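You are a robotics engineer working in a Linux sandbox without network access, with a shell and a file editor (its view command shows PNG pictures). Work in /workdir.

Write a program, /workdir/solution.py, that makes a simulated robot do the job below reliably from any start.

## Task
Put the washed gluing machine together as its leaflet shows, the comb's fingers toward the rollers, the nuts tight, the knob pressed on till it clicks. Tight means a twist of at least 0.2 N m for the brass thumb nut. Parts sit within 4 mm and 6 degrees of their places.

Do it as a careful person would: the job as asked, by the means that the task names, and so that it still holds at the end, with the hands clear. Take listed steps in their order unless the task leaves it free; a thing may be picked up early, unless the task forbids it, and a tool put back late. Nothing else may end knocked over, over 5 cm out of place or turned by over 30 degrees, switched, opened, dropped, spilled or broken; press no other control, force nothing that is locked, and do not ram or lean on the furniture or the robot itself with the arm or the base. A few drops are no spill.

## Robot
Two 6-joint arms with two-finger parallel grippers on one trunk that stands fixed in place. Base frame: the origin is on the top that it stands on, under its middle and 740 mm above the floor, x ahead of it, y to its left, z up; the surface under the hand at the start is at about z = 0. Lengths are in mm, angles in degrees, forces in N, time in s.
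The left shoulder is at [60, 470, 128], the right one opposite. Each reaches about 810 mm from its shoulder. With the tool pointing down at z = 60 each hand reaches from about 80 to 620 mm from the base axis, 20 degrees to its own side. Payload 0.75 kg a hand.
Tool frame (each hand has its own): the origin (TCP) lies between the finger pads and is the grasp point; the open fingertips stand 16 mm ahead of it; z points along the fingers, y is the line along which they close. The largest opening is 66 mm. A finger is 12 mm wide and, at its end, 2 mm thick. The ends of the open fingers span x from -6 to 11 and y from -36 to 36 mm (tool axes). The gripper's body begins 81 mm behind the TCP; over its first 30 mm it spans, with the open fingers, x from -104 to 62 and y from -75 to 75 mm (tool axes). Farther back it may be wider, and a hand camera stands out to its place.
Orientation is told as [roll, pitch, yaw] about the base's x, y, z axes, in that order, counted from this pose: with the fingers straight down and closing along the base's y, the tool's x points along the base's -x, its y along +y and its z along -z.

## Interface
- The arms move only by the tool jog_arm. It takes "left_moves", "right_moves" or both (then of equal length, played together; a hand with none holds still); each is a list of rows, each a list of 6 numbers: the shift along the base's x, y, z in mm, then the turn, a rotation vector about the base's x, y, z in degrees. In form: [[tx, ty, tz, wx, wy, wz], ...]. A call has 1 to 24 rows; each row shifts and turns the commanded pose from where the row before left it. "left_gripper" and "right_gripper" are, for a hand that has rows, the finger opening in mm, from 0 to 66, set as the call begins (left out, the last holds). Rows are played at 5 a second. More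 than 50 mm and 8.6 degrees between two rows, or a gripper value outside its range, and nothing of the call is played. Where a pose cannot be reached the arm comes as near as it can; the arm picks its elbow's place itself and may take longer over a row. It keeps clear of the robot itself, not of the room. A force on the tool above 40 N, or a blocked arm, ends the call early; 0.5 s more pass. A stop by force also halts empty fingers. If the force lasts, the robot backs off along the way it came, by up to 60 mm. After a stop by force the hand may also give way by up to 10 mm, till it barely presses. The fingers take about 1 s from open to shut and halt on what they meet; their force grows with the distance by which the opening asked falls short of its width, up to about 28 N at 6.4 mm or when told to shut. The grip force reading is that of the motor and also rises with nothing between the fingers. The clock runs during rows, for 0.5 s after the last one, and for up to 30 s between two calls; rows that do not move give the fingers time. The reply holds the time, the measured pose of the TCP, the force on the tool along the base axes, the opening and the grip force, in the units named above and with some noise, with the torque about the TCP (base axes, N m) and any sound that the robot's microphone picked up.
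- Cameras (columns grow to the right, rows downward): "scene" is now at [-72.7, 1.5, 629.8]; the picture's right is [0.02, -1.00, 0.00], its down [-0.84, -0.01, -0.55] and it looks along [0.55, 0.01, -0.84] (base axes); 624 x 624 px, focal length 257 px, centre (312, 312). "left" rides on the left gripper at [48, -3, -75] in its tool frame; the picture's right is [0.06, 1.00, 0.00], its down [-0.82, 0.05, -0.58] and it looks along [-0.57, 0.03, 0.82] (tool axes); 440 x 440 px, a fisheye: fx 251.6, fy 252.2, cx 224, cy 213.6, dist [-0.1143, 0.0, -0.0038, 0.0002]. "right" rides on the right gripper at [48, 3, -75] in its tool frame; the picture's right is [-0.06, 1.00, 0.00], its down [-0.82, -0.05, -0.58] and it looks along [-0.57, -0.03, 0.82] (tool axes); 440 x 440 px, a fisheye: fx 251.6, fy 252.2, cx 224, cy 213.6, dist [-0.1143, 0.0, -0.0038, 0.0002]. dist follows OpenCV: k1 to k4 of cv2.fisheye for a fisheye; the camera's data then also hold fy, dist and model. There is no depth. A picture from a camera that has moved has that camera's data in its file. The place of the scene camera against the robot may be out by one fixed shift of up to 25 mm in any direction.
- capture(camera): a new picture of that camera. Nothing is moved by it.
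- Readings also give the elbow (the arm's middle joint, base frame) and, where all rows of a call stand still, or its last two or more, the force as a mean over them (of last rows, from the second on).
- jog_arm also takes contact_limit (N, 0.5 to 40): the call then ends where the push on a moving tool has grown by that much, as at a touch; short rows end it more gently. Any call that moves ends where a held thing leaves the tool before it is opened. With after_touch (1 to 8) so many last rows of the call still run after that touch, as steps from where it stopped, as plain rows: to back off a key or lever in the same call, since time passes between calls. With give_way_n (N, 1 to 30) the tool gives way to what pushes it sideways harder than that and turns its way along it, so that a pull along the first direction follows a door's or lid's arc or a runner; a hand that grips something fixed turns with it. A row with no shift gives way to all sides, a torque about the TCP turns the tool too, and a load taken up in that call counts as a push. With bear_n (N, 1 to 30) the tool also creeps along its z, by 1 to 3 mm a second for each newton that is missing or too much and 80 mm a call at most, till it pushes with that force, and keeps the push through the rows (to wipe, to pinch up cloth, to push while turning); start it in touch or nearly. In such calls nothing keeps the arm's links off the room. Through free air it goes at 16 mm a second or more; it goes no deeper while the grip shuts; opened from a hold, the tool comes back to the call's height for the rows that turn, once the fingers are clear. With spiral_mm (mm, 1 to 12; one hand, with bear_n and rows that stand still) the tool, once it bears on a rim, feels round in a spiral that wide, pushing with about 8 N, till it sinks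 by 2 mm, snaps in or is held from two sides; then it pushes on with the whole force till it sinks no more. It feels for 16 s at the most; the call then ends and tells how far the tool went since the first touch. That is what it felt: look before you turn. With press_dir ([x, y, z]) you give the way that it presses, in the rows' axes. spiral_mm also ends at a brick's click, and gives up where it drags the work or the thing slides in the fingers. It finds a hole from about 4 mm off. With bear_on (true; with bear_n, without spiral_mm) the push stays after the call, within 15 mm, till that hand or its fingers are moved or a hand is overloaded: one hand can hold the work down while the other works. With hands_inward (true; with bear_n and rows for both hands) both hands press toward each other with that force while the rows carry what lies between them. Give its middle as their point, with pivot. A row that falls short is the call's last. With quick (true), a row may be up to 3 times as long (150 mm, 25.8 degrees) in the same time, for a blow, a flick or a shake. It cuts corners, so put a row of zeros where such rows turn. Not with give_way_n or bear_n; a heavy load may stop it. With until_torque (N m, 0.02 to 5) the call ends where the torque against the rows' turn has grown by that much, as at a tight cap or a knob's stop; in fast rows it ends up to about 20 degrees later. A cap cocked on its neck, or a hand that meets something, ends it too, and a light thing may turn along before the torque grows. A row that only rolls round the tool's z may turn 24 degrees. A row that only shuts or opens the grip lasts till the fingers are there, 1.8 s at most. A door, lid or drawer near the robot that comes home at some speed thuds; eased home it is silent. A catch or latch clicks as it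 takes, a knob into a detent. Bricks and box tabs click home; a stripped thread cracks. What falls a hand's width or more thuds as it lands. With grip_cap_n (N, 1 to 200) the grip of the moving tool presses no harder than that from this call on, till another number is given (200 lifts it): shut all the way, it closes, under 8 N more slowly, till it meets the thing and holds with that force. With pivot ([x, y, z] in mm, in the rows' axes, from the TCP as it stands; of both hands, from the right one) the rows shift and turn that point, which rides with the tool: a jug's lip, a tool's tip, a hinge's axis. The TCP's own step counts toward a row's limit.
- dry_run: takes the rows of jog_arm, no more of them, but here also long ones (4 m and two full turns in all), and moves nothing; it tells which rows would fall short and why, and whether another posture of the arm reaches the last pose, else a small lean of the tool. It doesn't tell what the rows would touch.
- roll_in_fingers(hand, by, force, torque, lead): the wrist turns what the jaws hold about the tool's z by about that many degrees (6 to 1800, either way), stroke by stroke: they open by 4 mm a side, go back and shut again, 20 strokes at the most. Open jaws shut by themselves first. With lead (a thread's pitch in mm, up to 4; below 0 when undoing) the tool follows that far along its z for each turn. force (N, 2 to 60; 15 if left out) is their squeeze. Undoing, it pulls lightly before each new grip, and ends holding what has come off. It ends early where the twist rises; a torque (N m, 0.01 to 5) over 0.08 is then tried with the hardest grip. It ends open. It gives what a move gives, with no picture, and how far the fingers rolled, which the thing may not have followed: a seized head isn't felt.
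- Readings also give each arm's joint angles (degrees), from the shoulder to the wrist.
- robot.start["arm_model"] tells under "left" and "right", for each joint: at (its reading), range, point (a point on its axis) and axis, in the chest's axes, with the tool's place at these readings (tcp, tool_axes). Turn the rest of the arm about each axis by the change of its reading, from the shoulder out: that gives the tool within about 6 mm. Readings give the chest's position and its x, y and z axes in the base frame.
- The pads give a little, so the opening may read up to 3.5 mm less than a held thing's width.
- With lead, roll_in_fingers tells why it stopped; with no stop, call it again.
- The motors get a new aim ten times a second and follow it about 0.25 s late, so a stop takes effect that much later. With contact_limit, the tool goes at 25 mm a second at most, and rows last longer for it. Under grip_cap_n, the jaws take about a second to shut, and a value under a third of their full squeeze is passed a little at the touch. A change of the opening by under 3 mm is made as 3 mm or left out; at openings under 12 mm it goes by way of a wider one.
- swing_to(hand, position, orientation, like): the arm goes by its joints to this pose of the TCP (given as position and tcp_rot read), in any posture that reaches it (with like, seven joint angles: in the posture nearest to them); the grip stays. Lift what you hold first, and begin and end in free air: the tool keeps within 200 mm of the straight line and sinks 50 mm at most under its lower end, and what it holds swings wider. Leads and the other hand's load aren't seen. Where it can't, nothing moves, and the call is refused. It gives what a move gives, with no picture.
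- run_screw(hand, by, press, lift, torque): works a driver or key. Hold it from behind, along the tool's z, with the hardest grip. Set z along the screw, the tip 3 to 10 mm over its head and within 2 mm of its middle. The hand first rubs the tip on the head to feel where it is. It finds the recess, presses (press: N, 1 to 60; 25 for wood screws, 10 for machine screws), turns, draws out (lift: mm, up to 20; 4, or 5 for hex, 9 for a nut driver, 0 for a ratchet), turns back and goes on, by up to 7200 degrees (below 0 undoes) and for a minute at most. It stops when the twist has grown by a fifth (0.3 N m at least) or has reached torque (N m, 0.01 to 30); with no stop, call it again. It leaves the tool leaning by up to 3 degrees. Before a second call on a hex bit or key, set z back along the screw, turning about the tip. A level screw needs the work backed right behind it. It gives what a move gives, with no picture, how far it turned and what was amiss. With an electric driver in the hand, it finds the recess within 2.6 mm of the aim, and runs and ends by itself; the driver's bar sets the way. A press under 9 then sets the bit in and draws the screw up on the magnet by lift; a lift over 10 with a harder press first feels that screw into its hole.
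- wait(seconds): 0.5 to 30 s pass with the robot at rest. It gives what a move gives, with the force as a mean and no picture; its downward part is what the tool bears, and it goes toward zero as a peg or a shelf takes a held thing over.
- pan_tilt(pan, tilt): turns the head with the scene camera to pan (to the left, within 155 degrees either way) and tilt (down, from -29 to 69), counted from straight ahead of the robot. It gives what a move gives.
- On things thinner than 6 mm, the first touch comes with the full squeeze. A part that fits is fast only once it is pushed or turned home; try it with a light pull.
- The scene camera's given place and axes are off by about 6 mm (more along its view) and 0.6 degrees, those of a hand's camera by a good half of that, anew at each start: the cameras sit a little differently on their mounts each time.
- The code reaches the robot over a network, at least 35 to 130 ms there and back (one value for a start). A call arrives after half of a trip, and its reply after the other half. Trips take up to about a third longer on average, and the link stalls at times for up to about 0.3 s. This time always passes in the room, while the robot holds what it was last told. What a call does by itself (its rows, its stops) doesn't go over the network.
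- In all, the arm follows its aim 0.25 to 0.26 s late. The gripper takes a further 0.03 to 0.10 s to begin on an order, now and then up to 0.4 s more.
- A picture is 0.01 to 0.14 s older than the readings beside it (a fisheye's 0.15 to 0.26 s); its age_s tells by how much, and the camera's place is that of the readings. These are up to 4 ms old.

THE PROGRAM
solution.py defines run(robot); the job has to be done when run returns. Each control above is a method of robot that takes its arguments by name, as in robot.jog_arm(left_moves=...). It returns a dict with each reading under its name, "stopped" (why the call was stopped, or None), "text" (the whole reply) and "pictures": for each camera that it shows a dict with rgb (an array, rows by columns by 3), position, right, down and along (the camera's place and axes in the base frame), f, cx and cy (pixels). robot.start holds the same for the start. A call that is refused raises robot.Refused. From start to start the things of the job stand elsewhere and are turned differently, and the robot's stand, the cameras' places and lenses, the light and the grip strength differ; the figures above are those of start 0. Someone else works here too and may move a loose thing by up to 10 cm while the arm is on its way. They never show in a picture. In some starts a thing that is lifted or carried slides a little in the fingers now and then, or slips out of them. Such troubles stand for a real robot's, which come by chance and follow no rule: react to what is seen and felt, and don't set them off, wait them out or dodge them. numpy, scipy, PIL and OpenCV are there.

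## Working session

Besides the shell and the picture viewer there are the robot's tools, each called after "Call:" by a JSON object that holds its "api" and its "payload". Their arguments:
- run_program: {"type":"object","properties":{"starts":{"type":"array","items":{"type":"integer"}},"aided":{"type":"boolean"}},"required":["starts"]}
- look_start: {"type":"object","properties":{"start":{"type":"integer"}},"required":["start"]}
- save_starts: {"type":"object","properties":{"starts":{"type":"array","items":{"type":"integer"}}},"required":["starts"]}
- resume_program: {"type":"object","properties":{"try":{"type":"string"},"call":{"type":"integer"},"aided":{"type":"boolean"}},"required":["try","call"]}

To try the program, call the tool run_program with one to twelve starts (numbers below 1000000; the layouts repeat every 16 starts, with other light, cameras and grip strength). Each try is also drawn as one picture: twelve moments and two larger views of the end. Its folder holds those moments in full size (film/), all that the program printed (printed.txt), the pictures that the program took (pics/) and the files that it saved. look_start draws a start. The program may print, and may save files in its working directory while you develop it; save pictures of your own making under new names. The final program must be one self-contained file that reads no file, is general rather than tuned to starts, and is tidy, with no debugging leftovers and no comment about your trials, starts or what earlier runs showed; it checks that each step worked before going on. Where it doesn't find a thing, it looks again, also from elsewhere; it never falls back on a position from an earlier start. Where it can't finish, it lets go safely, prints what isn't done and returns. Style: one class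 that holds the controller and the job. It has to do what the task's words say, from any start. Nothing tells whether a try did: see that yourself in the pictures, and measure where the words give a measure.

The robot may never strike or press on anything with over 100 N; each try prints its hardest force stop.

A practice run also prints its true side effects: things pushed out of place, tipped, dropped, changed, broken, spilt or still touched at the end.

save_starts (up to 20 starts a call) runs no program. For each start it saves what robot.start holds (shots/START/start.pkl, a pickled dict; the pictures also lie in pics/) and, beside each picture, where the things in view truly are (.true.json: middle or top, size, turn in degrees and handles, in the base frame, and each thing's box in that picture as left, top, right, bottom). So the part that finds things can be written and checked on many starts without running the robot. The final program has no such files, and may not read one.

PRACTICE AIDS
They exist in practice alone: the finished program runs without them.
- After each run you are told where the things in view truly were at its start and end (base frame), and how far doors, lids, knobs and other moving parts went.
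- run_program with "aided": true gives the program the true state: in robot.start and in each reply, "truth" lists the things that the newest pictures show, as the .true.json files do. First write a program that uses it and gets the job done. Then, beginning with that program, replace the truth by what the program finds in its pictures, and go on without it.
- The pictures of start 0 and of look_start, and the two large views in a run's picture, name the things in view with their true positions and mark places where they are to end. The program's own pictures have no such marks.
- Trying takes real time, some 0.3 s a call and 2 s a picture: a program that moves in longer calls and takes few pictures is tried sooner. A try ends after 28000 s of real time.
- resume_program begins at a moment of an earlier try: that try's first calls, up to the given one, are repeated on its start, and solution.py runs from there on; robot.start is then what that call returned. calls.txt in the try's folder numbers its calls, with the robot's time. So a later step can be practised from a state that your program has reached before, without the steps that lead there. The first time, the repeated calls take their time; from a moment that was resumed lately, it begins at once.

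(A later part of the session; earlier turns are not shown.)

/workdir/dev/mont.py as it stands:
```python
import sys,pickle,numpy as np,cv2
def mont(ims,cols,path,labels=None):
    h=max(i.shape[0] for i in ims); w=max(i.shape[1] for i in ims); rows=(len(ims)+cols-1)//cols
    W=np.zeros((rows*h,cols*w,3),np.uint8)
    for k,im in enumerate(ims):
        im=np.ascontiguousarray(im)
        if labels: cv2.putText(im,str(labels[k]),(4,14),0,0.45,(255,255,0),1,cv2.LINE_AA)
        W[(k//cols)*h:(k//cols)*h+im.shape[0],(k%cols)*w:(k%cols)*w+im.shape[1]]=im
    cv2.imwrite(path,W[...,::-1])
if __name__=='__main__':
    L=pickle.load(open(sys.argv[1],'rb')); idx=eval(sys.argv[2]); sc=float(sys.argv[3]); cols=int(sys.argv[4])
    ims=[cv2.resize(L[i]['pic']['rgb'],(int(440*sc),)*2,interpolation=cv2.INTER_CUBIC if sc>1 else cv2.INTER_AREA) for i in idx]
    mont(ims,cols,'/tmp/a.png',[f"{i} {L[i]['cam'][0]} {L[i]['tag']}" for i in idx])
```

```bash
cd /workdir && cat src/60_handle.py && cat dev/harness.py dev/e_job.py dev/build.sh dev/n.sh dev/v.py
```

```text
    # ------------------------------------------------------------------ taking and leaving parts

    def refit(self, view, kind, place):
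        """The exact pose of a loose part that should be here."""
        fit = fit_edges(view, kind.shape, place, rest_doubt(kind, place, 3, 4), self.standing())
        self.note('refit', fit.score, between(place, fit.pose))
        if fit.score < 0.4:
            raise self.Setback(f"the {kind.name} does not lie where it was seen")
        return nearest(kind, fit.pose, place)

    def take(self, part, plan):
        """Pick a part up as planned, after close looks at where it lies now."""
        kind, grasp, width = part.kind, plan.hold.grasp, plan.hold.width
        arm = next(arm for arm in self.arms if arm.hand == plan.hand)
        self.focus = part.pose[:3, 3]
        self.travel(arm, backed(plan.pick, 50), min(width + 12, 66))
        view, place = self.look(arm), plan.pick @ grasp
        fits = [fit for fit in self.scan(view, place[:3, 3], 70) if fit.kind is kind]
        self.note('scan', [(round(f.quality, 2), between(place, nearest(kind, f.pose, place))) for f in fits])
        places = [nearest(kind, fit.pose, place) for fit in fits]
        place = self.refit(view, kind, next((other for other in places if gap_between(kind, place, other) < 16), place))
        goal = place @ inverse(grasp)
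        self.glide(arm, backed(goal, 20))
        for _ in range(3):
            self.line_up(arm, backed(goal, 16), TIP, -goal[:3, 2], 0.9)
            place = self.refit(self.look(arm), kind, place)
            goal = place @ inverse(grasp)
            if norm(np.cross(carry(goal, TIP) - carry(self.tool(arm), TIP), goal[:3, 2])) < 1.4:
                break
        for least in (0, 1.5):
            depth = between(self.tool(arm), goal)[:3] @ goal[:3, 2]
            if depth > least:
                self.shift(arm, depth * goal[:3, 2])
        found = inverse(self.tool(arm)) @ place
        self.note('miss', between(found, grasp))
        self.fingers(arm, 0)
        self.note('gap', self.gap(arm))
        if not width - 4.5 < self.gap(arm) < width + 2:
            raise self.Setback(f"the fingers did not close on the {kind.name}")
        self.loose = [other for other in self.loose if other.kind is not kind
                      or norm(other.pose[:3, 3] - place[:3, 3]) > 20]
        arm.held, arm.width, arm.origin = kind, width, place
        arm.grasp = pose(found[0, 3] - grasp[0, 3], 0, found[2, 3] - grasp[2, 3]) @ grasp
        self.shift(arm, 60 * Z, 8)
        self.watch(arm)
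        return arm

    def watch(self, arm):
        """Look, and find how the part sits in the fingers."""
        view = self.look(arm)
        guess = view.tool @ arm.grasp
        pinch = view.tool[:3, :3] @ (TIP - arm.grasp[:3, 3])
        doubt = spread((2, 0.8, 2, 1 if arm.width > 10 else 4, 4, 1), view.tool[:3, :3])
        lever = np.eye(6)
        lever[:3, 3:] = np.radians(np.cross(AXES, pinch))
        fit = fit_edges(view, arm.held.shape, guess, lever @ doubt @ lever.T, self.standing())
        grasp = nearest(arm.held, inverse(view.tool) @ fit.pose, arm.grasp)
        self.note('hold %.2f %d' % (fit.score, fit.length), between(arm.grasp, grasp), 'frame %.2f %d' % (view.fit.score, view.fit.length))
        arm.grasp = grasp
        return view

    def carried(self, arm):
        return self.tool(arm) @ arm.grasp

    def let_go(self, arm):
        """Open the fingers a little and draw them off upward."""
        self.fingers(arm, arm.width + 6)
        arm.held = None
        self.shift(arm, 45 * Z, 8)

    def set_down(self, arm, place):
        """Leave the part on the table, to be taken anew."""
        kind = arm.held
        self.travel(arm, lifted(place, 45) @ inverse(arm.grasp))
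        self.watch(arm)
        self.glide(arm, lifted(place, 12) @ inverse(arm.grasp))
        self.shift(arm, -Z * (carry(self.carried(arm), kind.cloud)[:, 2].min() + 4), 3)
        self.note('set', between(place, self.carried(arm)))
        place = rigid(place[:3, :3], np.r_[self.carried(arm)[:2, 3], place[2, 3]])
        self.let_go(arm)
        self.loose.append(Record(kind=kind, pose=place, quality=1.1, shown=1, scale=1))
        self.scan(self.look(arm), place[:3, 3], 70)

    def fetch(self, step):
        """Get the part for a step into a hand in a hold that suits its seat.  Gives the arm and the seat."""
        kind = step.kind
        for _ in range(5):
            seat = self.machine() @ step.seat
            goal = make_site(kind, lifted(seat, step.room), 5, self.terrain(), step.lean,
                             np.array((step.gate + 10, step.hover)) * step.back[2] - step.room)
            starts = [(part, make_site(kind, part.pose, 12, self.terrain(part))) for part in self.loose if part.kind is kind]
            plan = Record(cost=np.inf)
            for planner, enough in ((plan_move, DETOUR + 10), (plan_route, np.inf)):
                for candidate, start in starts:
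                    option = planner(start, goal)
                    if option.cost < plan.cost:
                        plan, part = option, candidate
                if plan.cost < enough:
                    break
            else:
                raise self.Setback(f"no {kind.name} is seen within reach")
            self.note('PLAN', kind.name, plan.hand, plan.cost, plan.end is goal, part.pose[:3, 3], 'tool z', plan.pick[:3, 2], 'x', plan.pick[:3, 0])
            arm = self.take(part, plan)
            if plan.end is goal:
                return arm, nearest(kind, step.seat, inverse(self.machine()) @ plan.place)
            self.set_down(arm, plan.place)
        raise self.Setback(f"the {kind.name} cannot be got into a good hold")

    # ------------------------------------------------------------------ fitting parts

    def shortfall(self, arm, step, seat):
        """By how much the part's highest corner stands off its place."""
        place = inverse(self.machine()) @ self.carried(arm)
        cloud = step.kind.cloud
        return ((carry(place, cloud) - carry(nearest(step.kind, seat, place), cloud)) @ step.back).max()

    def over(self, arm, step, seat, height, offset=np.zeros(3)):
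        """The tool's pose with the part this far short of its seat."""
        return self.machine() @ moved(seat, np.r_[height * step.back + offset, 0, 0, 0]) @ inverse(arm.grasp)

    def peck(self, arm, step, seat, offset, first):
        """Line the part up just short of the gate and try it.  Gives the way back."""
        cloud = step.kind.cloud @ seat[:3, :3].T
        foot = carry(arm.grasp, (cloud @ step.back).min() * step.back @ seat[:3, :3])
        self.line_up(arm, self.over(arm, step, seat, step.gate + 4.5, offset), foot, step.back, first=first)
        depth = (carry(self.tool(arm), foot) - carry(self.over(arm, step, seat, max(step.gate - 8, -3)), foot)) @ step.back
        self.shift(arm, -depth * step.back, 3.5)
        if step.kind.axis == 1 and step.back[2]:
            self.trace(arm, np.outer((3, 6, 7, 4, 1, -2, -5, -7, -7, -4, -1, 2, 2, 0), Y))
        return depth * step.back

    def insert(self, arm, step, seat):
        """Get the part past its gate, by trying it at spots round where it is seen to go."""
        self.travel(arm, self.over(arm, step, seat, step.hover))
        self.watch(arm)
        self.glide(arm, self.over(arm, step, seat, step.gate + 9))
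        self.watch(arm)
        back = None
        for k in range(14):
            turn = math.radians(137.5 * k + 90)
            offset = 0.55 * math.sqrt(max(k - 1, 0)) * np.array((math.cos(turn), math.sin(turn))) @ AXES[across(abs(step.back).argmax())]
            back = self.peck(arm, step, seat, offset, back)
            self.watch(arm)
            self.note('PECK', k, offset, between(self.machine() @ seat, self.carried(arm)), 'short', self.shortfall(arm, step, seat) - step.gate, self.reading[arm.hand + '_contact_force'])
            if self.shortfall(arm, step, seat) < max(step.gate - 4, 4.5):
                return
        raise self.Setback(f"the {step.kind.name} does not go in")

    def lower(self, arm, step, seat):
        """Bring the part home from its gate."""
        for _ in range(3):
            short = self.shortfall(arm, step, seat) - step.drop
            if short < 3 + step.drop / 4:
                return
            self.shift(arm, -step.back * (short + (0 if step.drop else 2)), 6)
            self.watch(arm)
            self.note('LOW', between(self.machine() @ seat, self.carried(arm)), 'short', self.shortfall(arm, step, seat), self.reading[arm.hand + '_contact_force'])
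        raise self.Setback(f"the {step.kind.name} does not go home")

    def check(self, arm, step, seat):
        """See that the part sits in its place."""
        place = self.machine() @ seat
        view = self.look(arm)
        if max(step.kind.plan) > 100:
            view = self.look_at(arm, place[:3, 3], 210, 0, -15) or view
        place = self.machine() @ seat
        fit = fit_edges(view, step.kind.shape, place, spread((1, 2, 3, 2, 2, 1)), self.standing())
        self.note('CHECK', fit.score, fit.length, between(place, fit.pose))

    def fit(self, step):
        arm, seat = self.fetch(step)
        self.insert(arm, step, seat)
        self.lower(arm, step, seat)
        if step.nudge.any():
            self.shift(arm, step.nudge)
        self.let_go(arm)
        self.check(arm, step, seat)
        self.fitted.append(step)

    def recover(self):
        """After a setback: get the hands free and look again round where the work was."""
        for arm in self.arms:
            if not arm.parked:
                if arm.held:
                    raise RuntimeError('held')
                self.shift(arm, 30 * Z, 8)
                view = self.look_at(arm, self.focus, 260)
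                if view:
                    self.scan(view, self.focus, 150)

    def do(self, step):
        for _ in range(6):
            try:
                return self.fit(step)
            except self.Setback as setback:
                self.say("Setback:", setback)
                self.recover()
        raise RuntimeError('gave up')

# ======================= dev harness =======================
import pickle, time, os, sys
np.set_printoptions(precision=2,suppress=True,linewidth=170,floatmode='fixed')
cv2.setNumThreads(0)
def guarded(robot,body):
    import traceback
    a=Dev(robot)
    try: body(a)
    except Exception as e:
        a.say('EXC',repr(e)[:300],[f'{f.name}:{f.lineno}' for f in traceback.extract_tb(e.__traceback__)][2:])
    finally: a.save()
class Dev(Assembler):
    def __init__(s,robot):
        s.log=[]; s.tag=''; s.t0=time.process_time()
        class R:
            start=robot.start; n=0
            def __getattr__(r,name):
                f=getattr(robot,name)
                def g(**kw):
                    out=f(**kw); r.n+=1
                    if name=='capture': s.pic=out['pictures'][kw['camera']]
                    return out
                return g
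        super().__init__(R())
    def say(s,*a): print(f'[{s.robot.n} {s.reading["time_s"]:.0f}s cpu{time.process_time()-s.t0:.0f}]',*a,flush=True)
    def look(s,arm,*a,**k):
        v=super().look(arm,*a,**k)
        with open('pics.pkl','ab') as f: pickle.dump(s.pic,f)
        s.log.append(dict(pose=v.pose,free=np.packbits(v.free),hand=arm.hand,tool=v.tool,gap=s.gap(arm),motors=v.motors,machine=s.machine(),tag=s.tag,n=s.robot.n,
            things=[(t.kind.name,t.pose.copy()) for t in s.loose],fitted=[(t.kind.name,t.seat) for t in s.fitted],held=(arm.held.name,arm.grasp.copy()) if arm.held else None,fit=(v.fit.score,v.fit.length)))
        if s.verbose: s.say('look',len(s.log)-1,arm.hand,'frame %.2f %d'%(v.fit.score,v.fit.length),'trim',arm.trim)
        return v
    verbose=False
    def scan(s,v,c,r,*a):
        F=super().scan(v,c,r,*a); s.log[-1].update(centre=c,radius=r,found=[(f.kind.name,f.pose.copy(),f.quality) for f in F]); return F
    def census(s): return ' '.join('%s%s(%.0f,%.0f,%.1f)'%(t.kind.name[:3],'v' if t.pose[2,2]<-.5 else '',*t.pose[:2,3],t.quality) for t in sorted(s.loose,key=lambda t:t.kind.name))
    def count(s): return ' '.join('%s:%d'%(k.name[:4],n) for k in KINDS for n in [sum(t.kind is k for t in s.loose)] if n!=k.count) or 'complete'
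    def save(s): pickle.dump(dict(log=s.log,errors=s.errors,doubt=s.doubt,bare=np.packbits(s.bare),pale=np.packbits(s.pale),seen=np.packbits(s.seen),clutter=np.packbits(s.clutter),loose=[(t.kind.name,t.pose,t.quality,t.scale,t.shown) for t in s.loose],mounts=[getattr(a,'mount',None) for a in s.arms]),open('log.pkl','wb'))
    quiet=False
    def note(s,*a):
        with open('notes.txt','a') as f: print(f'[{s.robot.n} {s.reading["time_s"]:.0f}s L{len(s.log)-1}]',*[round(float(x),2) if isinstance(x,(float,np.floating)) else x for x in a],file=f)
    STATE=('errors','doubt','loose','fitted','seen','bare','pale','clutter','arms')
    def dump(s,path):
        class P(pickle.Pickler):
            def persistent_id(p,o): return o.name if any(o is k for k in KINDS) else next((i for i,t in enumerate(STEPS) if t is o),None)
        for t in s.loose: t.mask=None
        d={k:getattr(s,k) for k in s.STATE}
        for k in ('seen','bare','pale','clutter'): d[k]=np.packbits(d[k])
        with open(path,'wb') as f: P(f).dump(d)
    def restore(s,path,arms=False):
        class U(pickle.Unpickler):
            def persistent_load(p,n): return STEPS[n] if isinstance(n,int) else next(k for k in KINDS if k.name==n)
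        d=U(open(path,'rb')).load()
        for k in ('seen','bare','pale','clutter'): d[k]=np.unpackbits(d[k])[:MAP_SIZE[0]*MAP_SIZE[1]].reshape(MAP_SIZE)>0
        for new,old in zip(s.arms,d.pop('arms')):
            for k in (old.__dict__ if arms else ('mount','mat','given')): setattr(new,k,getattr(old,k))
        s.__dict__.update(d); s.walls=wall_distance(s.pale&~s.bare|~s.seen,s.bare,s.machine())
    def prepare(s):
        S=os.getcwd().split('start')[-1]; path=f'/workdir/cache/{S}.pkl'
        if os.path.exists(path): s.restore(path)
        else:
            s.get_bearings(); s.survey(); s.dump(path)
    def watch(s,arm,*a):
        v=super().watch(arm,*a); s.log[-1]['grasp']=arm.grasp; return v
def body(a):
    a.prepare(); a.say(a.count())
    for k,step in enumerate(STEPS[:13]):
        a.tag=step.kind.name; a.note('=====',k,step.kind.name)
        a.do(step); a.dump(f'ck{k+1}.pkl'); a.note('DONE',k+1,'call',a.robot.n)
    a.say('done')
def run(robot): guarded(robot,body)
#!/bin/bash
# build.sh exp.py : solution.py = sources + dev harness + experiment ; no argument: the final program
cd /workdir
if [ -z "$1" ]; then cat src/[0-9]*.py > solution.py; else cat src/[0-9]*.py dev/harness.py dev/$1 > solution.py; fi
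python -c "import ast;ast.parse(open('solution.py').read())"; wc -l solution.py
#!/bin/bash
# n.sh run pattern [maxlines]: filtered notes
for d in /workdir/runs/$1*; do echo "== $(basename $d)"; grep -E "$2" $d/notes.txt | sed -E 's/^\[([0-9]+) [0-9]+s (L[-0-9]+)\]/\1 \2/; s/([0-9]\.[0-9])[0-9]/\1/g; s/ +/ /g; s/\[ /[/g; s/-0\.0/0/g; s/np.float64//g' | ${4:-head} -n ${3:-100} | cut -c1-150; done
"""v.py run 'idx list' [scale cols crop]: looks with overlays"""
from lib import *
run=sys.argv[1]; D=load(run); idx=eval(sys.argv[2]); sc=float(sys.argv[3]) if len(sys.argv)>3 else 1.5; cols=int(sys.argv[4]) if len(sys.argv)>4 else 3
crop=eval(sys.argv[5]) if len(sys.argv)>5 else (0,330,0,440); plain=len(sys.argv)>6
ims=[]
for i in idx:
    l=D['log'][i]; v=view_of(l); items=[]
    if l['held']: items.append((KIND[l['held'][0]].shape,l['tool']@l.get('grasp',l['held'][1])))
    items+=[(FRAME,l['machine'])]+[(KIND[n].shape,l['machine']@T) for n,T in l.get('fitted',[])]
    items+=[(KIND[n].shape,T) for n,T,q in l.get('found',[])]
    im=show(v,[] if plain else items,sc); r0,r1,c0,c1=[int(c*sc) for c in crop]; ims.append(im[r0:r1,c0:c1])
mont(ims,cols,'/tmp/a.png',[f"{i} {D['log'][i]['tag']}" for i in idx])
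```

```bash
cd /workdir && cat src/30_vision.py src/35_detect.py
```

```text
# ---------------------------------------------------------------------------------- pictures

MARGIN = 48  # the widest search in a picture, in pixels
BLANK, BURNT, MAT, YELLOW, WOOD, RED, BLACK, DIM, PALE = range(9)  # the tints that pixels are sorted by
EVIDENCE = {"yellow": np.float32((0, 0.1, -1, 1, -0.2, -1, -0.3, -0.3, -0.1)),  # of each tint for a colour
            "pale": np.float32((0, 0.5, -1, -0.5, -0.7, -1, -0.5, 0.3, 1)),
            "mirror": np.float32((0, 0.9, -0.6, -0.5, -0.5, -1, -0.2, 0.3, 1)),
            "shaft": np.float32((0, 1, -1.5, -0.5, -1, -1, 1, 2, 2)),
            "blade": np.float32((0, 0.5, -2, 5, 0.5, -1, 0, 0, 0)),
            "black": np.float32((0, 0, -1, -1, -0.7, -0.7, 1, 0.7, -0.2))}


def make_view(picture, fingers=None, mat=None):
    """A picture with its lens, its camera's pose as given, and the maps that are read from it."""
    rgb = np.asarray(picture["rgb"], np.float32)
    u, _, v = np.linalg.svd(np.array([picture[k] for k in ("right", "down", "along")], float).T)
    view = Record(pose=rigid(u @ v, picture["position"]), bend=picture.get("dist"), rgb=rgb,
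                  focal=np.array((picture["f"], picture.get("fy", picture["f"]))),
                  centre=np.array((picture["cx"], picture["cy"])) - 0.5,
                  image=cv2.GaussianBlur(16 * np.sqrt(rgb + 6), (0, 0), 0.6))
    view.free = np.zeros(rgb.shape[:2], bool)
    view.free[3:-3, 3:-3] = True
    if view.bend is not None:
        rows, columns = np.indices(view.free.shape)
        view.free &= np.hypot(columns - view.centre[0], rows - view.centre[1]) < 231
    if fingers:
        view.free &= ~finger_mask(view, *fingers)
    paint(view, mat)
    return view


def paint(view, mat=None):
    """Sort the pixels by their colour beside that of the green mat, and map the edges by direction.

    The mat is the greenest thing in sight, or the one that is like the mat of an earlier view.
    """
    rgb = cv2.GaussianBlur(view.rgb, (0, 0), 0.7) + 12
    logs = np.log(rgb)
    lit = view.free & (rgb[..., 1] > 65) & (rgb.max(2) < 260)
    hues = cv2.blur(logs[..., ::2] - logs[..., 1:2], (5, 5))
    if mat is None:
        alike = lit & (hues[..., 0] < np.percentile(hues[lit, 0], 4) + 0.07)
    else:
        alike = lit & (norm(hues - (mat[::2] - mat[1])) < 0.08)
    view.mat = np.median(logs[alike], 0) if mat is None or alike.sum() > 4000 else mat
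    logs -= view.mat
    warm, cool = logs[..., 0] - logs[..., 1], logs[..., 2] - logs[..., 1]
    view.tints = np.select(
        (~view.free,
         (cool < -0.14) & (cool < -0.72 * warm),
         (warm > 0.29) & (cool < -0.2 * warm),
         warm > 0.33,
         logs[..., 1] < -0.85,
         warm + np.maximum(cool, 0) < 0.11,
         rgb.max(2) > 260,
         logs[..., 1] < -0.55),
        (BLANK, YELLOW, WOOD, RED, BLACK, MAT, BURNT, DIM), PALE)
    soft = cv2.GaussianBlur(view.image, (0, 0), 0.8)
    right, down = (cv2.Sobel(soft, cv2.CV_32F, *order, scale=1 / 8) for order in ((1, 0), (0, 1)))
    steps = np.array([norm(right * math.cos(t) + down * math.sin(t)) for t in np.arange(8) * np.pi / 8])
    steps = np.maximum(steps - np.roll(steps, 4, 0), 0)
    view.edges = steps / (steps + 6)


def pixels(view, points):
    """Where points in camera axes show."""
    if view.bend is None:
        return points[..., :2] / np.maximum(points[..., 2:], 1) * view.focal + view.centre
    radius = norm(points[..., :2]) + 1e-9
    angle = np.minimum(np.arctan2(radius, points[..., 2]), 1.45)
    bent = angle * np.polyval((*view.bend[::-1], 1), angle * angle)
    return points[..., :2] * (bent / radius)[..., None] * view.focal + view.centre


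def project(view, points):
    return pixels(view, carry(inverse(view.pose), points))


def rays(view, places):
    """Unit directions, in camera axes, in which pixels look."""
    flat = (np.asarray(places, float) - view.centre) / view.focal
    bent = norm(flat) + 1e-9
    angle = np.arctan(bent)
    for _ in range(0 if view.bend is None else 12):
        angle = np.minimum(bent / np.polyval((*view.bend[::-1], 1), angle * angle), 1.45)
    return np.concatenate((flat * (np.sin(angle) / bent)[..., None], np.cos(angle)[..., None]), -1)


def on_level(view, places, height):
    """World points at this height that the pixels show."""
    ray = rays(view, places) @ view.pose[:3, :3].T
    return view.pose[:3, 3] + ray * (height - view.pose[2, 3]) / np.minimum(ray[..., 2:], -0.05)


def sample(mask, places):
    """A picture-sized map at these pixels; zero outside the picture."""
    spots = np.rint(places).astype(int)
    within = ((spots >= 0) & (spots < mask.shape[::-1])).all(-1)
    return mask[spots[..., 1] * within, spots[..., 0] * within] * within


def fill(size, polygons, grow=0):
    mask = np.zeros(size, np.uint8)
    for polygon in polygons:
        cv2.fillConvexPoly(mask, cv2.convexHull(np.rint(polygon * 8).astype(np.int32)), 1, shift=3)
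    return cv2.dilate(mask, disc(grow)) > 0


def disc(radius):
    return cv2.getStructuringElement(cv2.MORPH_ELLIPSE, (2 * radius + 1, 2 * radius + 1))


def silhouette(view, shape, place, grow=0):
    seen = inverse(view.pose) @ place
    return fill(view.free.shape, [pixels(view, carry(seen, piece)) for piece in shape.pieces], grow)


def finger_mask(view, mount, gap):
    levels = (TIP[2], 5, -10, -25, -36, -44, -52, -62, -81)
    pieces = [np.vstack((finger_section(a, gap), finger_section(b, gap))) * (1, side, 1)
              for side in SIDES for a, b in zip(levels, levels[1:])]
    pieces += [np.array(list(itertools.product((-30, 10), (y, y + 20), (-81, -90))))
               for y in range(-80, 80, 20)]
    return fill(view.free.shape, [pixels(view, carry(inverse(mount), p)) for p in pieces], 2)


def edge_peaks(view, points, tangents, reach):
    """Search across model edges (camera axes) for steps in colour.

    Gives the steps' offsets in pixels and their signed sizes, how each offset changes when its
    point moves, and the edge's pixels per mm.
    """
    places = pixels(view, points)
    slopes = np.stack([pixels(view, points + 0.05 * axis) - places for axis in AXES], 2) / 0.05
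    along = np.einsum("nij,nj->ni", slopes, tangents)
    scale = norm(along) + 1e-9
    along /= scale[:, None]
    normal = np.c_[-along[:, 1], along[:, 0]]
    offsets = np.arange(-reach - 1, reach + 1.01, 0.5)
    spots = places[:, None] + offsets[:, None] * normal[:, None]
    profile = sum(cv2.remap(view.image, (spots + k * along[:, None]).astype(np.float32), None,
                            cv2.INTER_CUBIC, borderMode=cv2.BORDER_REPLICATE) for k in (-1, 0, 1)) / 3
    change = profile[:, 2:] - profile[:, :-2]
    size = norm(change)
    before, here, after = size[:, :-2], size[:, 1:-1], size[:, 2:]
    peak = (here > before) & (here >= after)
    found = offsets[2:-2] + 0.25 * (before - after) / np.minimum(before - 2 * here + after, -1e-6)
    return (found * peak, here * peak * np.sign(change.sum(2))[:, 1:-1],
            np.einsum("ni,nij->nj", normal, slopes), scale)


def solve_edges(found, strength, slopes, weight, stiffness, offset, reach):
    """The small pose change that lays edges on nearby steps, and what the steps tell about it."""
    step = np.zeros(6)
    for width in np.geomspace(0.6 * reach, max(0.2 * reach, 0.6), 6):
        share = strength * np.exp(-0.5 * ((found - (slopes @ step)[:, None]) / width) ** 2)
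        total = share.sum(1)
        trust = weight * total / (total + 0.15) / max(width, 1) ** 2
        information = slopes.T @ (slopes * trust[:, None])
        pull = slopes.T @ (trust * (share * found).sum(1) / (total + 1e-9))
        step = np.linalg.solve(information + stiffness, pull - stiffness @ offset)
    hits = (strength * np.exp(-0.5 * ((found - (slopes @ step)[:, None]) / 0.8) ** 2)).max(1)
    return step, information, hits


def in_sight(view, shape, place, others=()):
    """World points and tangents of those edges of a shape that the picture should show."""
    eye = carry(inverse(place), view.pose[:3, 3])
    points, tangents = outline(shape, eye)
    keep = sample(view.free, project(view, carry(place, points)))
    keep &= norm(np.cross(tangents, unit(points - eye))) > 0.25
    keep[keep] = ~hidden(shape, eye, points[keep])
    points, tangents = carry(place, points[keep]), tangents[keep] @ place[:3, :3].T
    for other, where in others:
        back = inverse(where)
        keep = ~hidden(other, carry(back, view.pose[:3, 3]), carry(back, points), 0)
        points, tangents = points[keep], tangents[keep]
    return points, tangents


def fit_edges(view, shape, guess, doubt, others=(), reaches=(6, 4, 2.5), start=None):
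    """Refine a shape's world pose, given with this covariance, on the edges in the picture."""
    fit = Record(pose=guess if start is None else start, score=0, length=0)
    stiffness, turn = np.linalg.inv(doubt), view.pose[:3, :3]
    for reach in reaches:
        points, tangents = in_sight(view, shape, fit.pose, others)
        if len(points) < 8:
            return Record(pose=guess, score=0, length=0)
        found, size, slopes, scale = edge_peaks(
            view, carry(inverse(view.pose), points), tangents @ turn, reach)
        slopes = slopes @ turn.T
        slopes = np.c_[slopes, np.radians(np.cross(points - fit.pose[:3, 3], slopes))]
        weight = np.minimum(scale * shape.step / 2.5, 1)
        step, fit.information, hits = solve_edges(
            found, size ** 2 / (size ** 2 + 64), slopes, weight / 2, stiffness,
            between(guess, fit.pose), reach)
        fit.pose, fit.length = moved(fit.pose, step), weight.sum()
        fit.score = hits @ weight / fit.length
    return fit


def fit_fingers(view, mount, gap):
    """The camera's true pose in the tool, from the outline of the open, empty fingers."""
    corners = ((8.67, 0, 15.2), (-0.96, 0, 15.2), (-20.4, 5.4, -38), (8.67, 2.1, 15.2), (16.9, 20.2, -26))
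    a, b, c, d, e = np.array(corners) + (0, gap / 2, 0)
    points, tangents = map(np.vstack, zip(line(a, b, 1.2), line(b, c, 2), line(e, d, 1.6)))
    points = np.vstack((points, points * (1, -1, 1)))
    tangents = np.vstack((tangents, tangents * (-1, 1, -1)))
    stiffness, tool = np.linalg.inv(spread((5, 5, 5, 0.1, 0.1, 0.1))), inverse(mount)
    for reach in (24, 14, 8, 4, 2.5):
        seen = carry(tool, points)
        found, size, slopes, _ = edge_peaks(view, seen, tangents @ tool[:3, :3].T, reach)
        size = np.maximum(size, 0)
        step, _, hits = solve_edges(
            found, size ** 2 / (size ** 2 + 225), np.c_[slopes, np.radians(np.cross(seen, slopes))],
            1, stiffness, between(np.eye(4), tool @ mount), reach)
        tool = twist(step) @ tool
    return inverse(tool), hits.mean()


def blobs(mask, least):
    """The connected patches of a mask that have at least so many pixels, largest first."""
    _, labels, stats, _ = cv2.connectedComponentsWithStats(mask.astype(np.uint8))
    areas = stats[1:, cv2.CC_STAT_AREA]
    return [labels == k + 1 for k in np.argsort(-areas) if areas[k] >= least]


def middle(mask):
    return np.argwhere(mask).mean(0)[::-1]


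def edge_match(view, shape, place, radius, others=()):
    """How well a shape's edges lie on the picture's, for each shift of up to so many pixels."""
    points, tangents = in_sight(view, shape, place, others)
    places = project(view, points)
    along = project(view, points + 0.1 * tangents) - places
    direction = np.rint(np.arctan2(along[:, 0], -along[:, 1]) * 8 / np.pi).astype(int) % 8
    if getattr(view, "padded", None) is None:
        view.padded = np.pad((view.edges - 0.25) * view.free, ((0, 0), (MARGIN, MARGIN), (MARGIN, MARGIN)))
    windows = np.lib.stride_tricks.sliding_window_view(view.padded, (2 * radius + 1,) * 2, (1, 2))
    columns, rows = np.rint(places).astype(int).T + MARGIN - radius
    weight = np.float32(np.minimum(norm(along) * 10 * shape.step, 2.5))
    return np.tensordot(weight, windows[direction, rows, columns], 1)


def best_shift(scores):
    row, column = np.unravel_index(scores.argmax(), scores.shape)
    return np.array((column, row)) - len(scores) // 2, scores[row, column]


def shifted(view, place, shift, level=False):
    """A pose moved so that it shows these pixels further on: round the camera, or on its level."""
    spot = project(view, place[:3, 3])
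    if level:
        return rigid(place[:3, :3], on_level(view, spot + shift, place[2, 3]))
    turn = np.degrees(np.cross(rays(view, spot), rays(view, spot + shift)))
    return view.pose @ twist(np.r_[0, 0, 0, turn]) @ inverse(view.pose) @ place


def find_frame(view, guess, doubt):
    """The frame's pose in this view when it is only roughly known."""
    starts = []
    for yaw, height in itertools.product(range(-9, 10, 3), (0, -12, 12)):
        start = lifted(guess @ pose(yaw=yaw), height)
        shift, score = best_shift(edge_match(view, FRAME, start, 45))
        starts.append((score, shifted(view, start, shift)))
    starts.sort(key=lambda pair: -pair[0])
    return max((fit_edges(view, FRAME, guess, doubt, (), (9, 6, 4, 2.5), start) for _, start in starts[:6]),
               key=lambda fit: fit.score)


# ---------------------------------------------------------------------------------- finding parts

def seeds(view, kind, centre, radius):
    """Places and headings where, seen from above, a patch has the colour and the size of a kind."""
    def box(image, size):
        return cv2.boxFilter(image, -1, tuple(int(side / cell) | 1 for side in size[::-1]),
                             normalize=False, borderType=cv2.BORDER_CONSTANT)

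    cell, plan = 2, np.array(kind.plan)
    half = int((radius + plan.max() / 2) / cell) + 8
    rows, columns = (np.indices((2 * half + 1,) * 2) - half) * cell
    points = np.stack((rows + centre[0], columns + centre[1], 0 * rows + kind.rests[0][2, 3]), -1)
    top = sample(EVIDENCE[kind.coats[0][0]][view.rest], project(view, points))
    best, heading = np.full(top.shape, -1.), np.zeros(top.shape)
    near, far = np.maximum(plan, 24) + 12, np.maximum(plan, 24) + 24
    inner, gap, outer = (box(np.ones((201, 201)), size)[100, 100] for size in (plan, near, far))
    for yaw in np.arange(0, 180, max(45 * plan.min() / plan.max(), 2)):
        turn = cv2.getRotationMatrix2D((half, half), -yaw, 1)
        turned = cv2.warpAffine(top, turn, top.shape)
        alike = np.maximum(turned, 0)
        score = box(turned, plan) / inner - (box(alike, far) - box(alike, near)) / (outer - gap)
        score = cv2.warpAffine(score, turn, top.shape, flags=cv2.INTER_LINEAR | cv2.WARP_INVERSE_MAP)
        heading[score > best] = yaw
        best = np.maximum(best, score)
    best[np.hypot(rows, columns) > radius] = -1
    found = []
    while best.max() > 0.2 and len(found) < kind.count + 3:
        peak = np.unravel_index(best.argmax(), best.shape)
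        found.append((points[peak], heading[peak]))
        offsets = (points - points[peak]) @ spin(2, heading[peak])
        best[(np.abs(offsets[..., :2]) < 0.3 * plan + 16).all(-1)] = -1
    return found


def tint_match(view, kind, place, radius):
    """How much a part's silhouette covers of its colours, for each shift of up to so many pixels."""
    seen, total = inverse(view.pose) @ place, 0
    for colour, pieces in kind.coats:
        pieces = [pixels(view, carry(seen, piece)) for piece in pieces]
        low, high = np.vstack(pieces).min(0).astype(int) - 1, np.vstack(pieces).max(0).astype(int) + 2
        mask = fill((high - low)[::-1], [piece - low for piece in pieces])
        tints = cv2.warpAffine(view.rest, np.c_[np.eye(2), radius - low], high - low + 2 * radius,
                               flags=cv2.INTER_NEAREST)
        total += cv2.matchTemplate(EVIDENCE[colour][tints], np.float32(mask), cv2.TM_CCORR)
    return total


def rest_doubt(kind, place, shift=4, turn=6):
    height, roll, pitch = kind.play
    return spread((shift, shift, height, roll, pitch, turn), spin(2, heading_of(place)))


def heading_of(place):
    x, y = place[:2, 1] if abs(place[2, 1]) < 0.7 else place[:2, 0]
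    return math.degrees(math.atan2(-x, y))


def judge(view, kind, fit):
    """Rate a fitted part: its merit against rivals for the same pixels, and its quality by itself."""
    fit.kind, fit.mask = kind, silhouette(view, kind.shape, fit.pose)
    scale = view.focal[0] / norm(fit.pose[:3, 3] - view.pose[:3, 3])
    near, far = (cv2.dilate(np.uint8(fit.mask), disc(int(k + k * scale))) > 0 for k in (2, 4))
    inner, ring = (EVIDENCE[kind.coats[0][0]][view.tints[mask & view.open]] for mask in (fit.mask, far & ~near))
    fit.shown = len(inner) / max(fit.mask.sum(), 1) * np.mean(sample(view.open | view.covered, project(view, carry(fit.pose, kind.cloud))))
    total = tint_match(view, kind, fit.pose, 0).item()
    fit.merit = (fit.score - 0.3) * fit.length + total / (4 + 4 * scale)
    fit.merit *= np.clip(1.25 + carry(fit.pose, kind.cloud)[:, 2].min() / 20, 0.5, 1)
    fit.inner, fit.ring = total / (len(inner) + 1), np.maximum(ring, 0).sum() / (len(ring) + 1)
    fit.quality = fit.score + min(fit.inner, 0.9) - fit.ring
    fit.scale = scale
    return fit


def match(view, kind, point, yaw, others):
    """The best fit of a kind of part near a seed."""
    radius = min(int(view.focal[0] / norm(point - view.pose[:3, 3]) * (5 + max(kind.plan) / 9)) + 2, MARGIN)
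    swings = (0,) if kind.axis == 2 else range(0, 180, 15) if max(kind.plan) < 50 else (-3, 0, 3)
    ends = (0,) if any(turn[2, 2] > 0.99 and turn[0, 0] < -0.99 for turn in kind.turns) else (0, 180)
    fits = []
    for rest, end in itertools.product(kind.rests, ends):
        starts = []
        for swing in swings:
            start = pose(*point[:2], yaw=yaw + swing + end) @ rest
            shift, score = best_shift(edge_match(view, kind.shape, start, radius, others)
                                      + tint_match(view, kind, start, radius) / 4)
            starts.append((score, shifted(view, start, shift, level=True)))
        for _, start in sorted(starts, key=lambda pair: -pair[0])[:1 + (len(starts) > 3)]:
            fit = fit_edges(view, kind.shape, start, rest_doubt(kind, start), others, (6, 4, 3, 2.5) if max(kind.plan) > 100 else (4, 3, 2.5))
            fits.append(judge(view, kind, fit))
    return max(fits, key=lambda fit: fit.merit)


def find_parts(view, kinds, centre, radius, others):
    """The parts of these kinds that a view shows round a place, apart from the things named."""
    view.covered = np.any([silhouette(view, shape, place, 2) for shape, place in others], 0)
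    view.open = view.free & ~view.covered
    view.rest = np.uint8(view.tints * view.open)
    fits = []
    for kind in kinds:
        fits += [match(view, kind, *seed, others) for seed in seeds(view, kind, centre, radius)]
    taken, found = np.zeros_like(view.free), []
    for fit in sorted(fits, key=lambda fit: -fit.merit):
        if fit.quality > 1 and fit.shown > 0.5 and (taken & fit.mask).sum() < 0.4 * fit.mask.sum():
            taken |= fit.mask
            found.append(fit)
    return found
```

```bash
cd /workdir && cat src/40_table.py src/45_plan.py && cat dev/lib.py && ls runs | tail -20
```

```text
# ---------------------------------------------------------------------------------- the table

MAP_CORNER, MAP_SIZE = np.array((-320, -900)), (1150, 1750)  # maps have one cell per mm
PARKED = {"left": pose(350, 440, 280) @ DOWN, "right": pose(340, -400, 280) @ DOWN}


def cells(points):
    """Map pixels (column, row) under world points."""
    return (points[..., :2] - MAP_CORNER)[..., ::-1]


def below(heights, points):
    rows, columns = np.clip(points[..., :2] - MAP_CORNER + 0.5, 0, np.subtract(MAP_SIZE, 1)).astype(int).T
    return heights[rows, columns].T


def stamp(heights, shape, place):
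    """Raise a height map to the top of a shape."""
    for piece in shape.pieces:
        points = carry(place, piece)
        low = np.maximum(cells(points).min(0).astype(int) - 1, 0)
        high = cells(points).max(0).astype(int) + 3
        patch = heights[low[1]:high[1], low[0]:high[0]]
        if patch.size:
            mask = fill(patch.shape, [cells(points) - low])
            patch[mask] = np.maximum(patch[mask], points[:, 2].max())


def wall_distance(unknown, bare, machine):
    """Map of the distance to what is tall: the leaflet, the walls, the mast and all that lies unseen."""
    own = np.zeros(MAP_SIZE, np.uint8)
    for foot, radius in [(shoulder, 135) for shoulder in SHOULDERS.values()] + [(np.zeros(2), 70), (machine[:3, 3], 170)]:
        cv2.circle(own, cells(foot).astype(int), radius, 1, -1)
    own[:-MAP_CORNER[0] + 40, -MAP_CORNER[1] - 520:-MAP_CORNER[1] + 520] = 1
    unknown = cv2.morphologyEx(np.uint8(unknown), cv2.MORPH_CLOSE, np.ones((61, 61)))
    unknown[bare | (own > 0)] = 0
    unknown = cv2.morphologyEx(unknown, cv2.MORPH_OPEN, np.ones((41, 41)))
    labels = cv2.connectedComponents(unknown)[1]
    tall = np.uint8(np.isin(labels, np.r_[labels[-1], labels[:, 0], labels[:, -1]]) & (unknown > 0))
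    cv2.line(tall, cells(np.zeros(2)).astype(int), cells(np.array((-90, 0))).astype(int), 1, 50)
    return sum(sign * cv2.distanceTransform(mask, cv2.DIST_L2, 5) for sign, mask in ((1, 1 - tall), (-1, tall)))


def on_table(points, walls):
    """Whether a part with these points can be one of ours: off the walls and off the robot's feet."""
    middle = points.mean(0)[:2]
    return bool(below(walls, middle) > 12 and middle[0] > -30 and norm(middle) > 55
                and all(norm(middle - foot[:2]) > 115 for foot in SHOULDERS.values()))


def room(hand, q, points, heights, walls):
    """How far an arm, and these points of its tool, keep from the heights, the walls and its foot."""
    elbow, wrist, tool = limbs(hand, q)
    corner = SHOULDERS[hand] + 300 * (spin(2, q[0]) @ spin(1, q[1] - 11.3))[:, 2]
    points = carry(tool, points)
    return min((points[:, 2] - below(heights, points)).min(), below(walls, points).min() - 10,
               below(walls, np.vstack((corner, np.linspace(elbow, wrist, 5)))).min() - 32,
               norm(points[:, :2] - SHOULDERS[hand][:2]).min() - 85)


# ---------------------------------------------------------------------------------- grasps

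DETOUR = 14  # the cost of setting a part down on its way


def holds(kind):
    """Every way to hold a kind of part: its pose in the tool, and its width there."""
    if kind.holds is None:
        kind.holds = []
        pad = TIP - (3, 0, 0) if kind is NUT else TIP  # a nut has to turn about the tool's axis
        for (point, closing, width), side in itertools.product(kind.grips, SIDES):
            points = hand_points(width + 6)
            for angle in range(0, 360, 9):
                along = twist(np.r_[0, 0, 0, closing * angle])[:3, :3] @ (X if closing[2] else -Z)
                axes = np.column_stack((np.cross(side * closing, along), side * closing, along))
                tool = rigid(axes, point - axes @ pad)
                if not inside(kind.shape, carry(tool, points)).any():
                    kind.holds.append(Record(grasp=inverse(tool), width=width))
    return kind.holds


def backed(tool, distance):
    return tool @ pose(z=-distance)


def stance_cost(hand, tool, gap, site):
    """How poor a tool pose is for taking or leaving a part, with its way in; infinite if it is barred."""
    way = [joints(hand, backed(tool, distance)) for distance in (0, 6, 14, 26, 50)]
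    gate, hover = (joints(hand, lifted(tool, height)) for height in site.heights)
    if not all(map(in_range, way + [hover])):
        return np.inf
    points, terrain = hand_points(gap), site.terrain
    cost = lean_cost(tool) + max(45 - gate[2], 0) ** 2 / 40
    for heights, penalty in ((terrain.wide, 1), (terrain.fair, 4), (terrain.tight, np.inf)):
        least = min(room(hand, q, points, heights, terrain.walls) for q in way)
        if least > 1.5:
            return cost + max(5 - least, 0) / 2
        cost += penalty
    return cost


def lean_cost(tool):
    return (1 + tool[2, 2]) * 30 + tool[2, 1] ** 2 * 40


def make_site(kind, place, spare, terrain, lean=57, heights=(0, 60)):
    """A pose in which a part may be taken or left, with this much spare opening and lean of the tool."""
    place = lifted(place, max(-carry(place, kind.cloud)[:, 2].min(), 0))
    places = np.array([place @ turn for turn in kind.turns])
    tools = [sorted((tool for tool in places @ inverse(hold.grasp) if -tool[2, 2] > math.cos(math.radians(lean))),
                    key=lean_cost) for hold in holds(kind)]
    return Record(kind=kind, place=place, spare=spare, terrain=terrain, heights=heights, tools=tools, known={},
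                  bounds=np.array([lean_cost(options[0]) if options else np.inf for options in tools]))


def best_stance(site, hand, k):
    """Cost and tool pose of the best way for a hand to be at a site in one of the holds."""
    if (hand, k) not in site.known:
        best, gap = (np.inf, None), min(holds(site.kind)[k].width + site.spare, 66)
        for tool in site.tools[k]:
            if lean_cost(tool) < best[0] - 0.01:
                best = min(best, (stance_cost(hand, tool, gap, site), tool), key=lambda pair: pair[0])
        site.known[hand, k] = best
    return site.known[hand, k]


def plan_move(start, end, limit=np.inf):
    """The best way to carry a part from one site to another without letting go; its cost may be infinite."""
    best, bounds = Record(cost=limit, hand=None), start.bounds + end.bounds
    for k, hand in itertools.product(np.argsort(bounds), SHOULDERS):
        if bounds[k] >= best.cost:
            break
        first, pick = best_stance(start, hand, k)
        if first + end.bounds[k] < best.cost:
            second, place = best_stance(end, hand, k)
            if first + second < best.cost:
                hold = holds(start.kind)[k]
                best = Record(cost=first + second, hand=hand, hold=hold, pick=pick, place=place @ hold.grasp, end=end)
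    return best if best.hand else Record(cost=np.inf)


def stopovers(start, rest):
    """Sites on the bare table for a part in this rest: between the arms, and near where it lies."""
    kind, terrain = start.kind, start.terrain
    spots = np.stack(np.meshgrid(np.arange(100, 560, 10), np.arange(-450, 450, 10)), -1).reshape(-1, 2)
    size = max(kind.plan) / 2
    spare = below(terrain.space, spots) - min(size, 25)
    usable = (spare > 14) & (below(terrain.walls, spots) > size + 70)
    reach = np.max([norm(spots - shoulder[:2]) for shoulder in SHOULDERS.values()], 0)
    for costs in [reach] * 4 + [norm(spots - start.place[:2, 3]) / 2] * 3:
        spot = spots[np.where(usable, costs - 3 * np.minimum(spare, size + 25), np.inf).argmin()]
        if not usable.any():
            break
        usable &= norm(spots - spot) > 60
        for yaw in (0,) if kind.axis == 2 and abs(rest[2, 2]) > 0.9 else range(0, 360, 30):
            place = pose(*spot, yaw=yaw) @ rest
            if below(terrain.space, carry(place, kind.cloud)).min() > 14:
                yield make_site(kind, place, 12, terrain)


def plan_route(start, goal):
    """The first move of the best way to a goal: straight there, or by a stop on the table."""
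    def tilt(place):
        return min(norm((place @ turn)[2, :3] - goal.place[2, :3]) for turn in kind.turns)

    kind, best = start.kind, plan_move(start, goal)
    for rest in sorted(kind.stands, key=tilt):
        if best.cost <= DETOUR + 10 or tilt(rest) > max(tilt(start.place) - 0.3, 0.1):
            break
        for site in stopovers(start, rest):
            onward = plan_move(site, goal, best.cost - DETOUR).cost if tilt(rest) < 0.1 else 100 * tilt(rest)
            first = plan_move(start, site, best.cost - DETOUR - onward) if onward < best.cost else best
            if first.cost + DETOUR + onward < best.cost:
                best, best.cost = first, first.cost + DETOUR + onward
    return best


def nearest(kind, place, like):
    """Of the poses that leave a part just as it lies, the one turned most like another."""
    place = min((place @ turn for turn in kind.turns), key=lambda other: norm(between(other, like)[3:]))
    if kind.axis is not None:
        place = place @ rigid(spin(kind.axis, between(place, like)[3:] @ place[:3, kind.axis]))
    return place


def gap_between(kind, first, second):
    """The farthest that a point of a part moves from one pose to another."""
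    return norm(carry(first, kind.cloud) - carry(second, kind.cloud)).max()
"""dev: load the sources as one module namespace"""
import glob, sys, pickle, types
def source(): return ''.join(open(f).read() for f in sorted(glob.glob('/workdir/src/[0-9]*.py')))
open('/workdir/dev/core.py','w').write(source())
sys.path.insert(0,'/workdir/dev')
from core import *
from mont import mont
np.set_printoptions(precision=2,suppress=True,linewidth=170,floatmode='fixed')
def show(view,items=(),sc=2,gamma=0.75,mask=None,others=()):
    rgb=view.rgb.copy()
    if mask is not None: rgb[~mask]=rgb[~mask]*0.6+np.array([0,0,70])
    im=cv2.resize((255*(rgb/255.)**gamma).clip(0,255).astype(np.uint8),None,fx=sc,fy=sc,interpolation=cv2.INTER_CUBIC)
    items=list(items)
    for k,(sh,T) in enumerate(items):
        P,_=in_sight(view,sh,T,items[:k]+items[k+1:]+list(others))
        for u,v in ((project(view,P)+.5)*sc-.5).round().astype(int):
            if 0<=v<im.shape[0]-1 and 0<=u<im.shape[1]-1: im[v:v+1+(sc>2.4),u:u+1+(sc>2.4)]=[(0,255,255),(0,0,255),(255,0,255),(255,0,0)][k%4]
    return im
def read_pose(r,h): 
    return pose(*r[h+'_position'],*r[h+'_tcp_rot'])@DOWN
def load(run):
    D=pickle.load(open(f'/workdir/runs/{run}/log.pkl','rb'))
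    if D['log'] and 'pic' not in D['log'][0]:
        f=open(f'/workdir/runs/{run}/pics.pkl','rb')
        for l in D['log']: l['pic']=pickle.load(f)
    return D
def view_of(l):
    v=make_view(l['pic']); v.pose=l['pose']; v.free=np.unpackbits(l['free'])[:v.free.size].reshape(v.free.shape)>0; v.tool=l['tool']; paint(v); return v
PAL=np.array([(0,0,160),(0,200,255),(0,130,0),(255,220,0),(170,110,50),(255,0,0),(0,0,0),(100,100,130),(240,240,240)],np.uint8)
KIND={k.name:k for k in KINDS}
014_start23
014_start28
015_start19
015_start23
016_start19
017_start19
017_start22
018_start19
018_start22
018_start23
018_start28
019_start19
019_start22
019_start28
020_start19
020_start22
020_start28
021_start19
021_start22
021_start28
```

```bash
cd /workdir && ls runs/021_start22 runs/021_start22/film; tail -5 runs/021_start22/printed.txt; tail -8 runs/021_start22/calls.txt | cut -c1-300; ls runs/*.png 2>/dev/null | tail; dev/n.sh 021 "PECK|LOW|CHECK|PLAN|DONE" 40
```

```text
runs/021_start22:
calls.txt
film
film.png
log.pkl
notes.txt
pics
pics.pkl
printed.txt
solution.py

runs/021_start22/film:
00_0s.png
01_0s.png
02_7s.png
03_7s.png
04_7s.png
05_12s.png
06_12s.png
07_18s.png
08_18s.png
09_18s.png
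10_18s.png
11_18s.png
[0 0s cpu0] complete
[9 18s cpu3] Setback: the left arm stopped: stopped in row 8 (left hand): the held thing left the tool; the commanded pose is now the measured one
[9 18s cpu3] EXC RuntimeError('held') ['do:1467', 'recover:1455']
2 7.3 s jog_arm
3 7.4 s capture
4 10.3 s jog_arm
5 12.3 s jog_arm
6 12.4 s capture
7 13.9 s jog_arm
8 15.1 s jog_arm
9 18.0 s jog_arm
== 021_start19
0 L-1 PLAN bearing left 2.2 True [163.0 -54.5 7.7] tool z [0 -0.1 -0.9] x [-0.5 -0.8 0.1]
24 L5 PECK 0 [0.0 0.0 0.0] [-0.6 -0.2 67.0 -1.6 2.2 -0.1] short -7.3 [0.5, -0.9, 2.9]
26 L6 LOW [-0.3 -0.2 6.0 -1.7 1.1 0.0] short 6.6 [1.6, -0.5, 0.5]
30 L7 CHECK 0.6 90.3 [-0.5 0 0.0 -0.6 -0.6 0.2]
30 L7 DONE 1 call 30
30 L7 PLAN bearing right 2.2 True [110.3 -228.6 7.8] tool z [0 -0.1 -0.9] x [-0.1 -0.9 0.1]
51 L13 PECK 0 [0.0 0.0 0.0] [0.5 0.1 68.1 0.5 -0.7 0.0] short -6.8 [-1.2, 0.1, 0.9]
53 L14 LOW [0.2 -0.5 6.9 0.0 -0.7 -2.1] short 7.1 [-0.8, -0.9, 5.3]
57 L15 CHECK 0.4 39.4 [0 0.0 0.5 0.2 0 0.3]
57 L15 DONE 2 call 57
57 L15 PLAN pan right 0.6 True [471.3 -46.9 12.9] tool z [0.0 0.1 -0.9] x [-0.1 -0.9 -0.1]
76 L21 PECK 0 [0.0 0.0 0.0] [0.0 0.5 1.3 1.3 0.1 0.2] short -0.6 [-0.2, -0.3, 5.1]
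78 L22 LOW [0.0 1.1 1.7 1.3 0.3 0.3] short 3.7 [-1.4, 0.3, 14.2]
80 L23 LOW [0.3 2.3 1.5 1.1 0.2 0.3] short 3.3 [-3.4, -2.3, 18.4]
82 L24 LOW [0.2 2.5 1.7 1.0 0.3 0.4] short 3.3 [-4.1, -5.0, 22.7]
== 021_start22
0 L-1 PLAN bearing left 2.2 True [178.9 50.3 7.9] tool z [-0.1 0.0 -0.9] x [-0.9 0.1 0.1]
== 021_start28
0 L-1 PLAN bearing right 2.9 True [42.5 -243.5 7.8] tool z [0 0.1 -0.9] x [-0.5 0.8 0.1]
23 L5 PECK 0 [0.0 0.0 0.0] [-0.4 0.2 67.6 0.8 0.4 0.1] short -7.4 [-0.9, 0.8, 2.3]
25 L6 LOW [0 0 8.3 1.0 0.4 0.9] short 8.6 [1.4, 0.2, 1.3]
29 L7 CHECK 0.6 54.9 [0.3 -0.2 0.3 0.3 0.2 -0.3]
29 L7 DONE 1 call 29
29 L7 PLAN bearing right 2.2 True [77.4 -80.3 7.7] tool z [0 0.1 -0.9] x [-0.4 0.9 0.1]
53 L13 PECK 0 [0.0 0.0 0.0] [-0.3 -0.1 68.1 -0.1 0.3 0.3] short -7.0 [0.8, -0.4, 1.4]
55 L14 LOW [-0.7 0.5 6.0 0 -0.2 0.4] short 6.1 [-0.5, -1.2, 6.0]
59 L15 CHECK 0.7 85.0 [-0.2 -0.6 0.4 0.0 -0.2 0.0]
59 L15 DONE 2 call 59
59 L15 PLAN pan right 0.7 True [358.2 12.3 13.6] tool z [0.0 0.1 -0.9] x [0 -0.9 -0.1]
86 L22 PECK 0 [0.0 0.0 0.0] [0.0 0.8 2.8 1.2 0.2 0.2] short 0.6 [-0.5, 0.5, 6.7]
91 L23 PECK 1 [0.0 0.0 0.0] [0.9 0.5 2.3 1.2 0 0] short 0.1 [0.0, -0.6, 7.7]
93 L24 LOW [0.9 0.5 2.4 1.1 0.1 0] short 4.1 [-0.9, -2.4, 16.8]
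95 L25 LOW [1.0 0.4 2.4 1.1 0.2 0] short 4.1 [-1.6, -3.5, 21.2]
97 L26 LOW [0.8 0.5 2.3 1.2 0.0 0] short 4.0 [-1.3, -5.8, 24.0]
```

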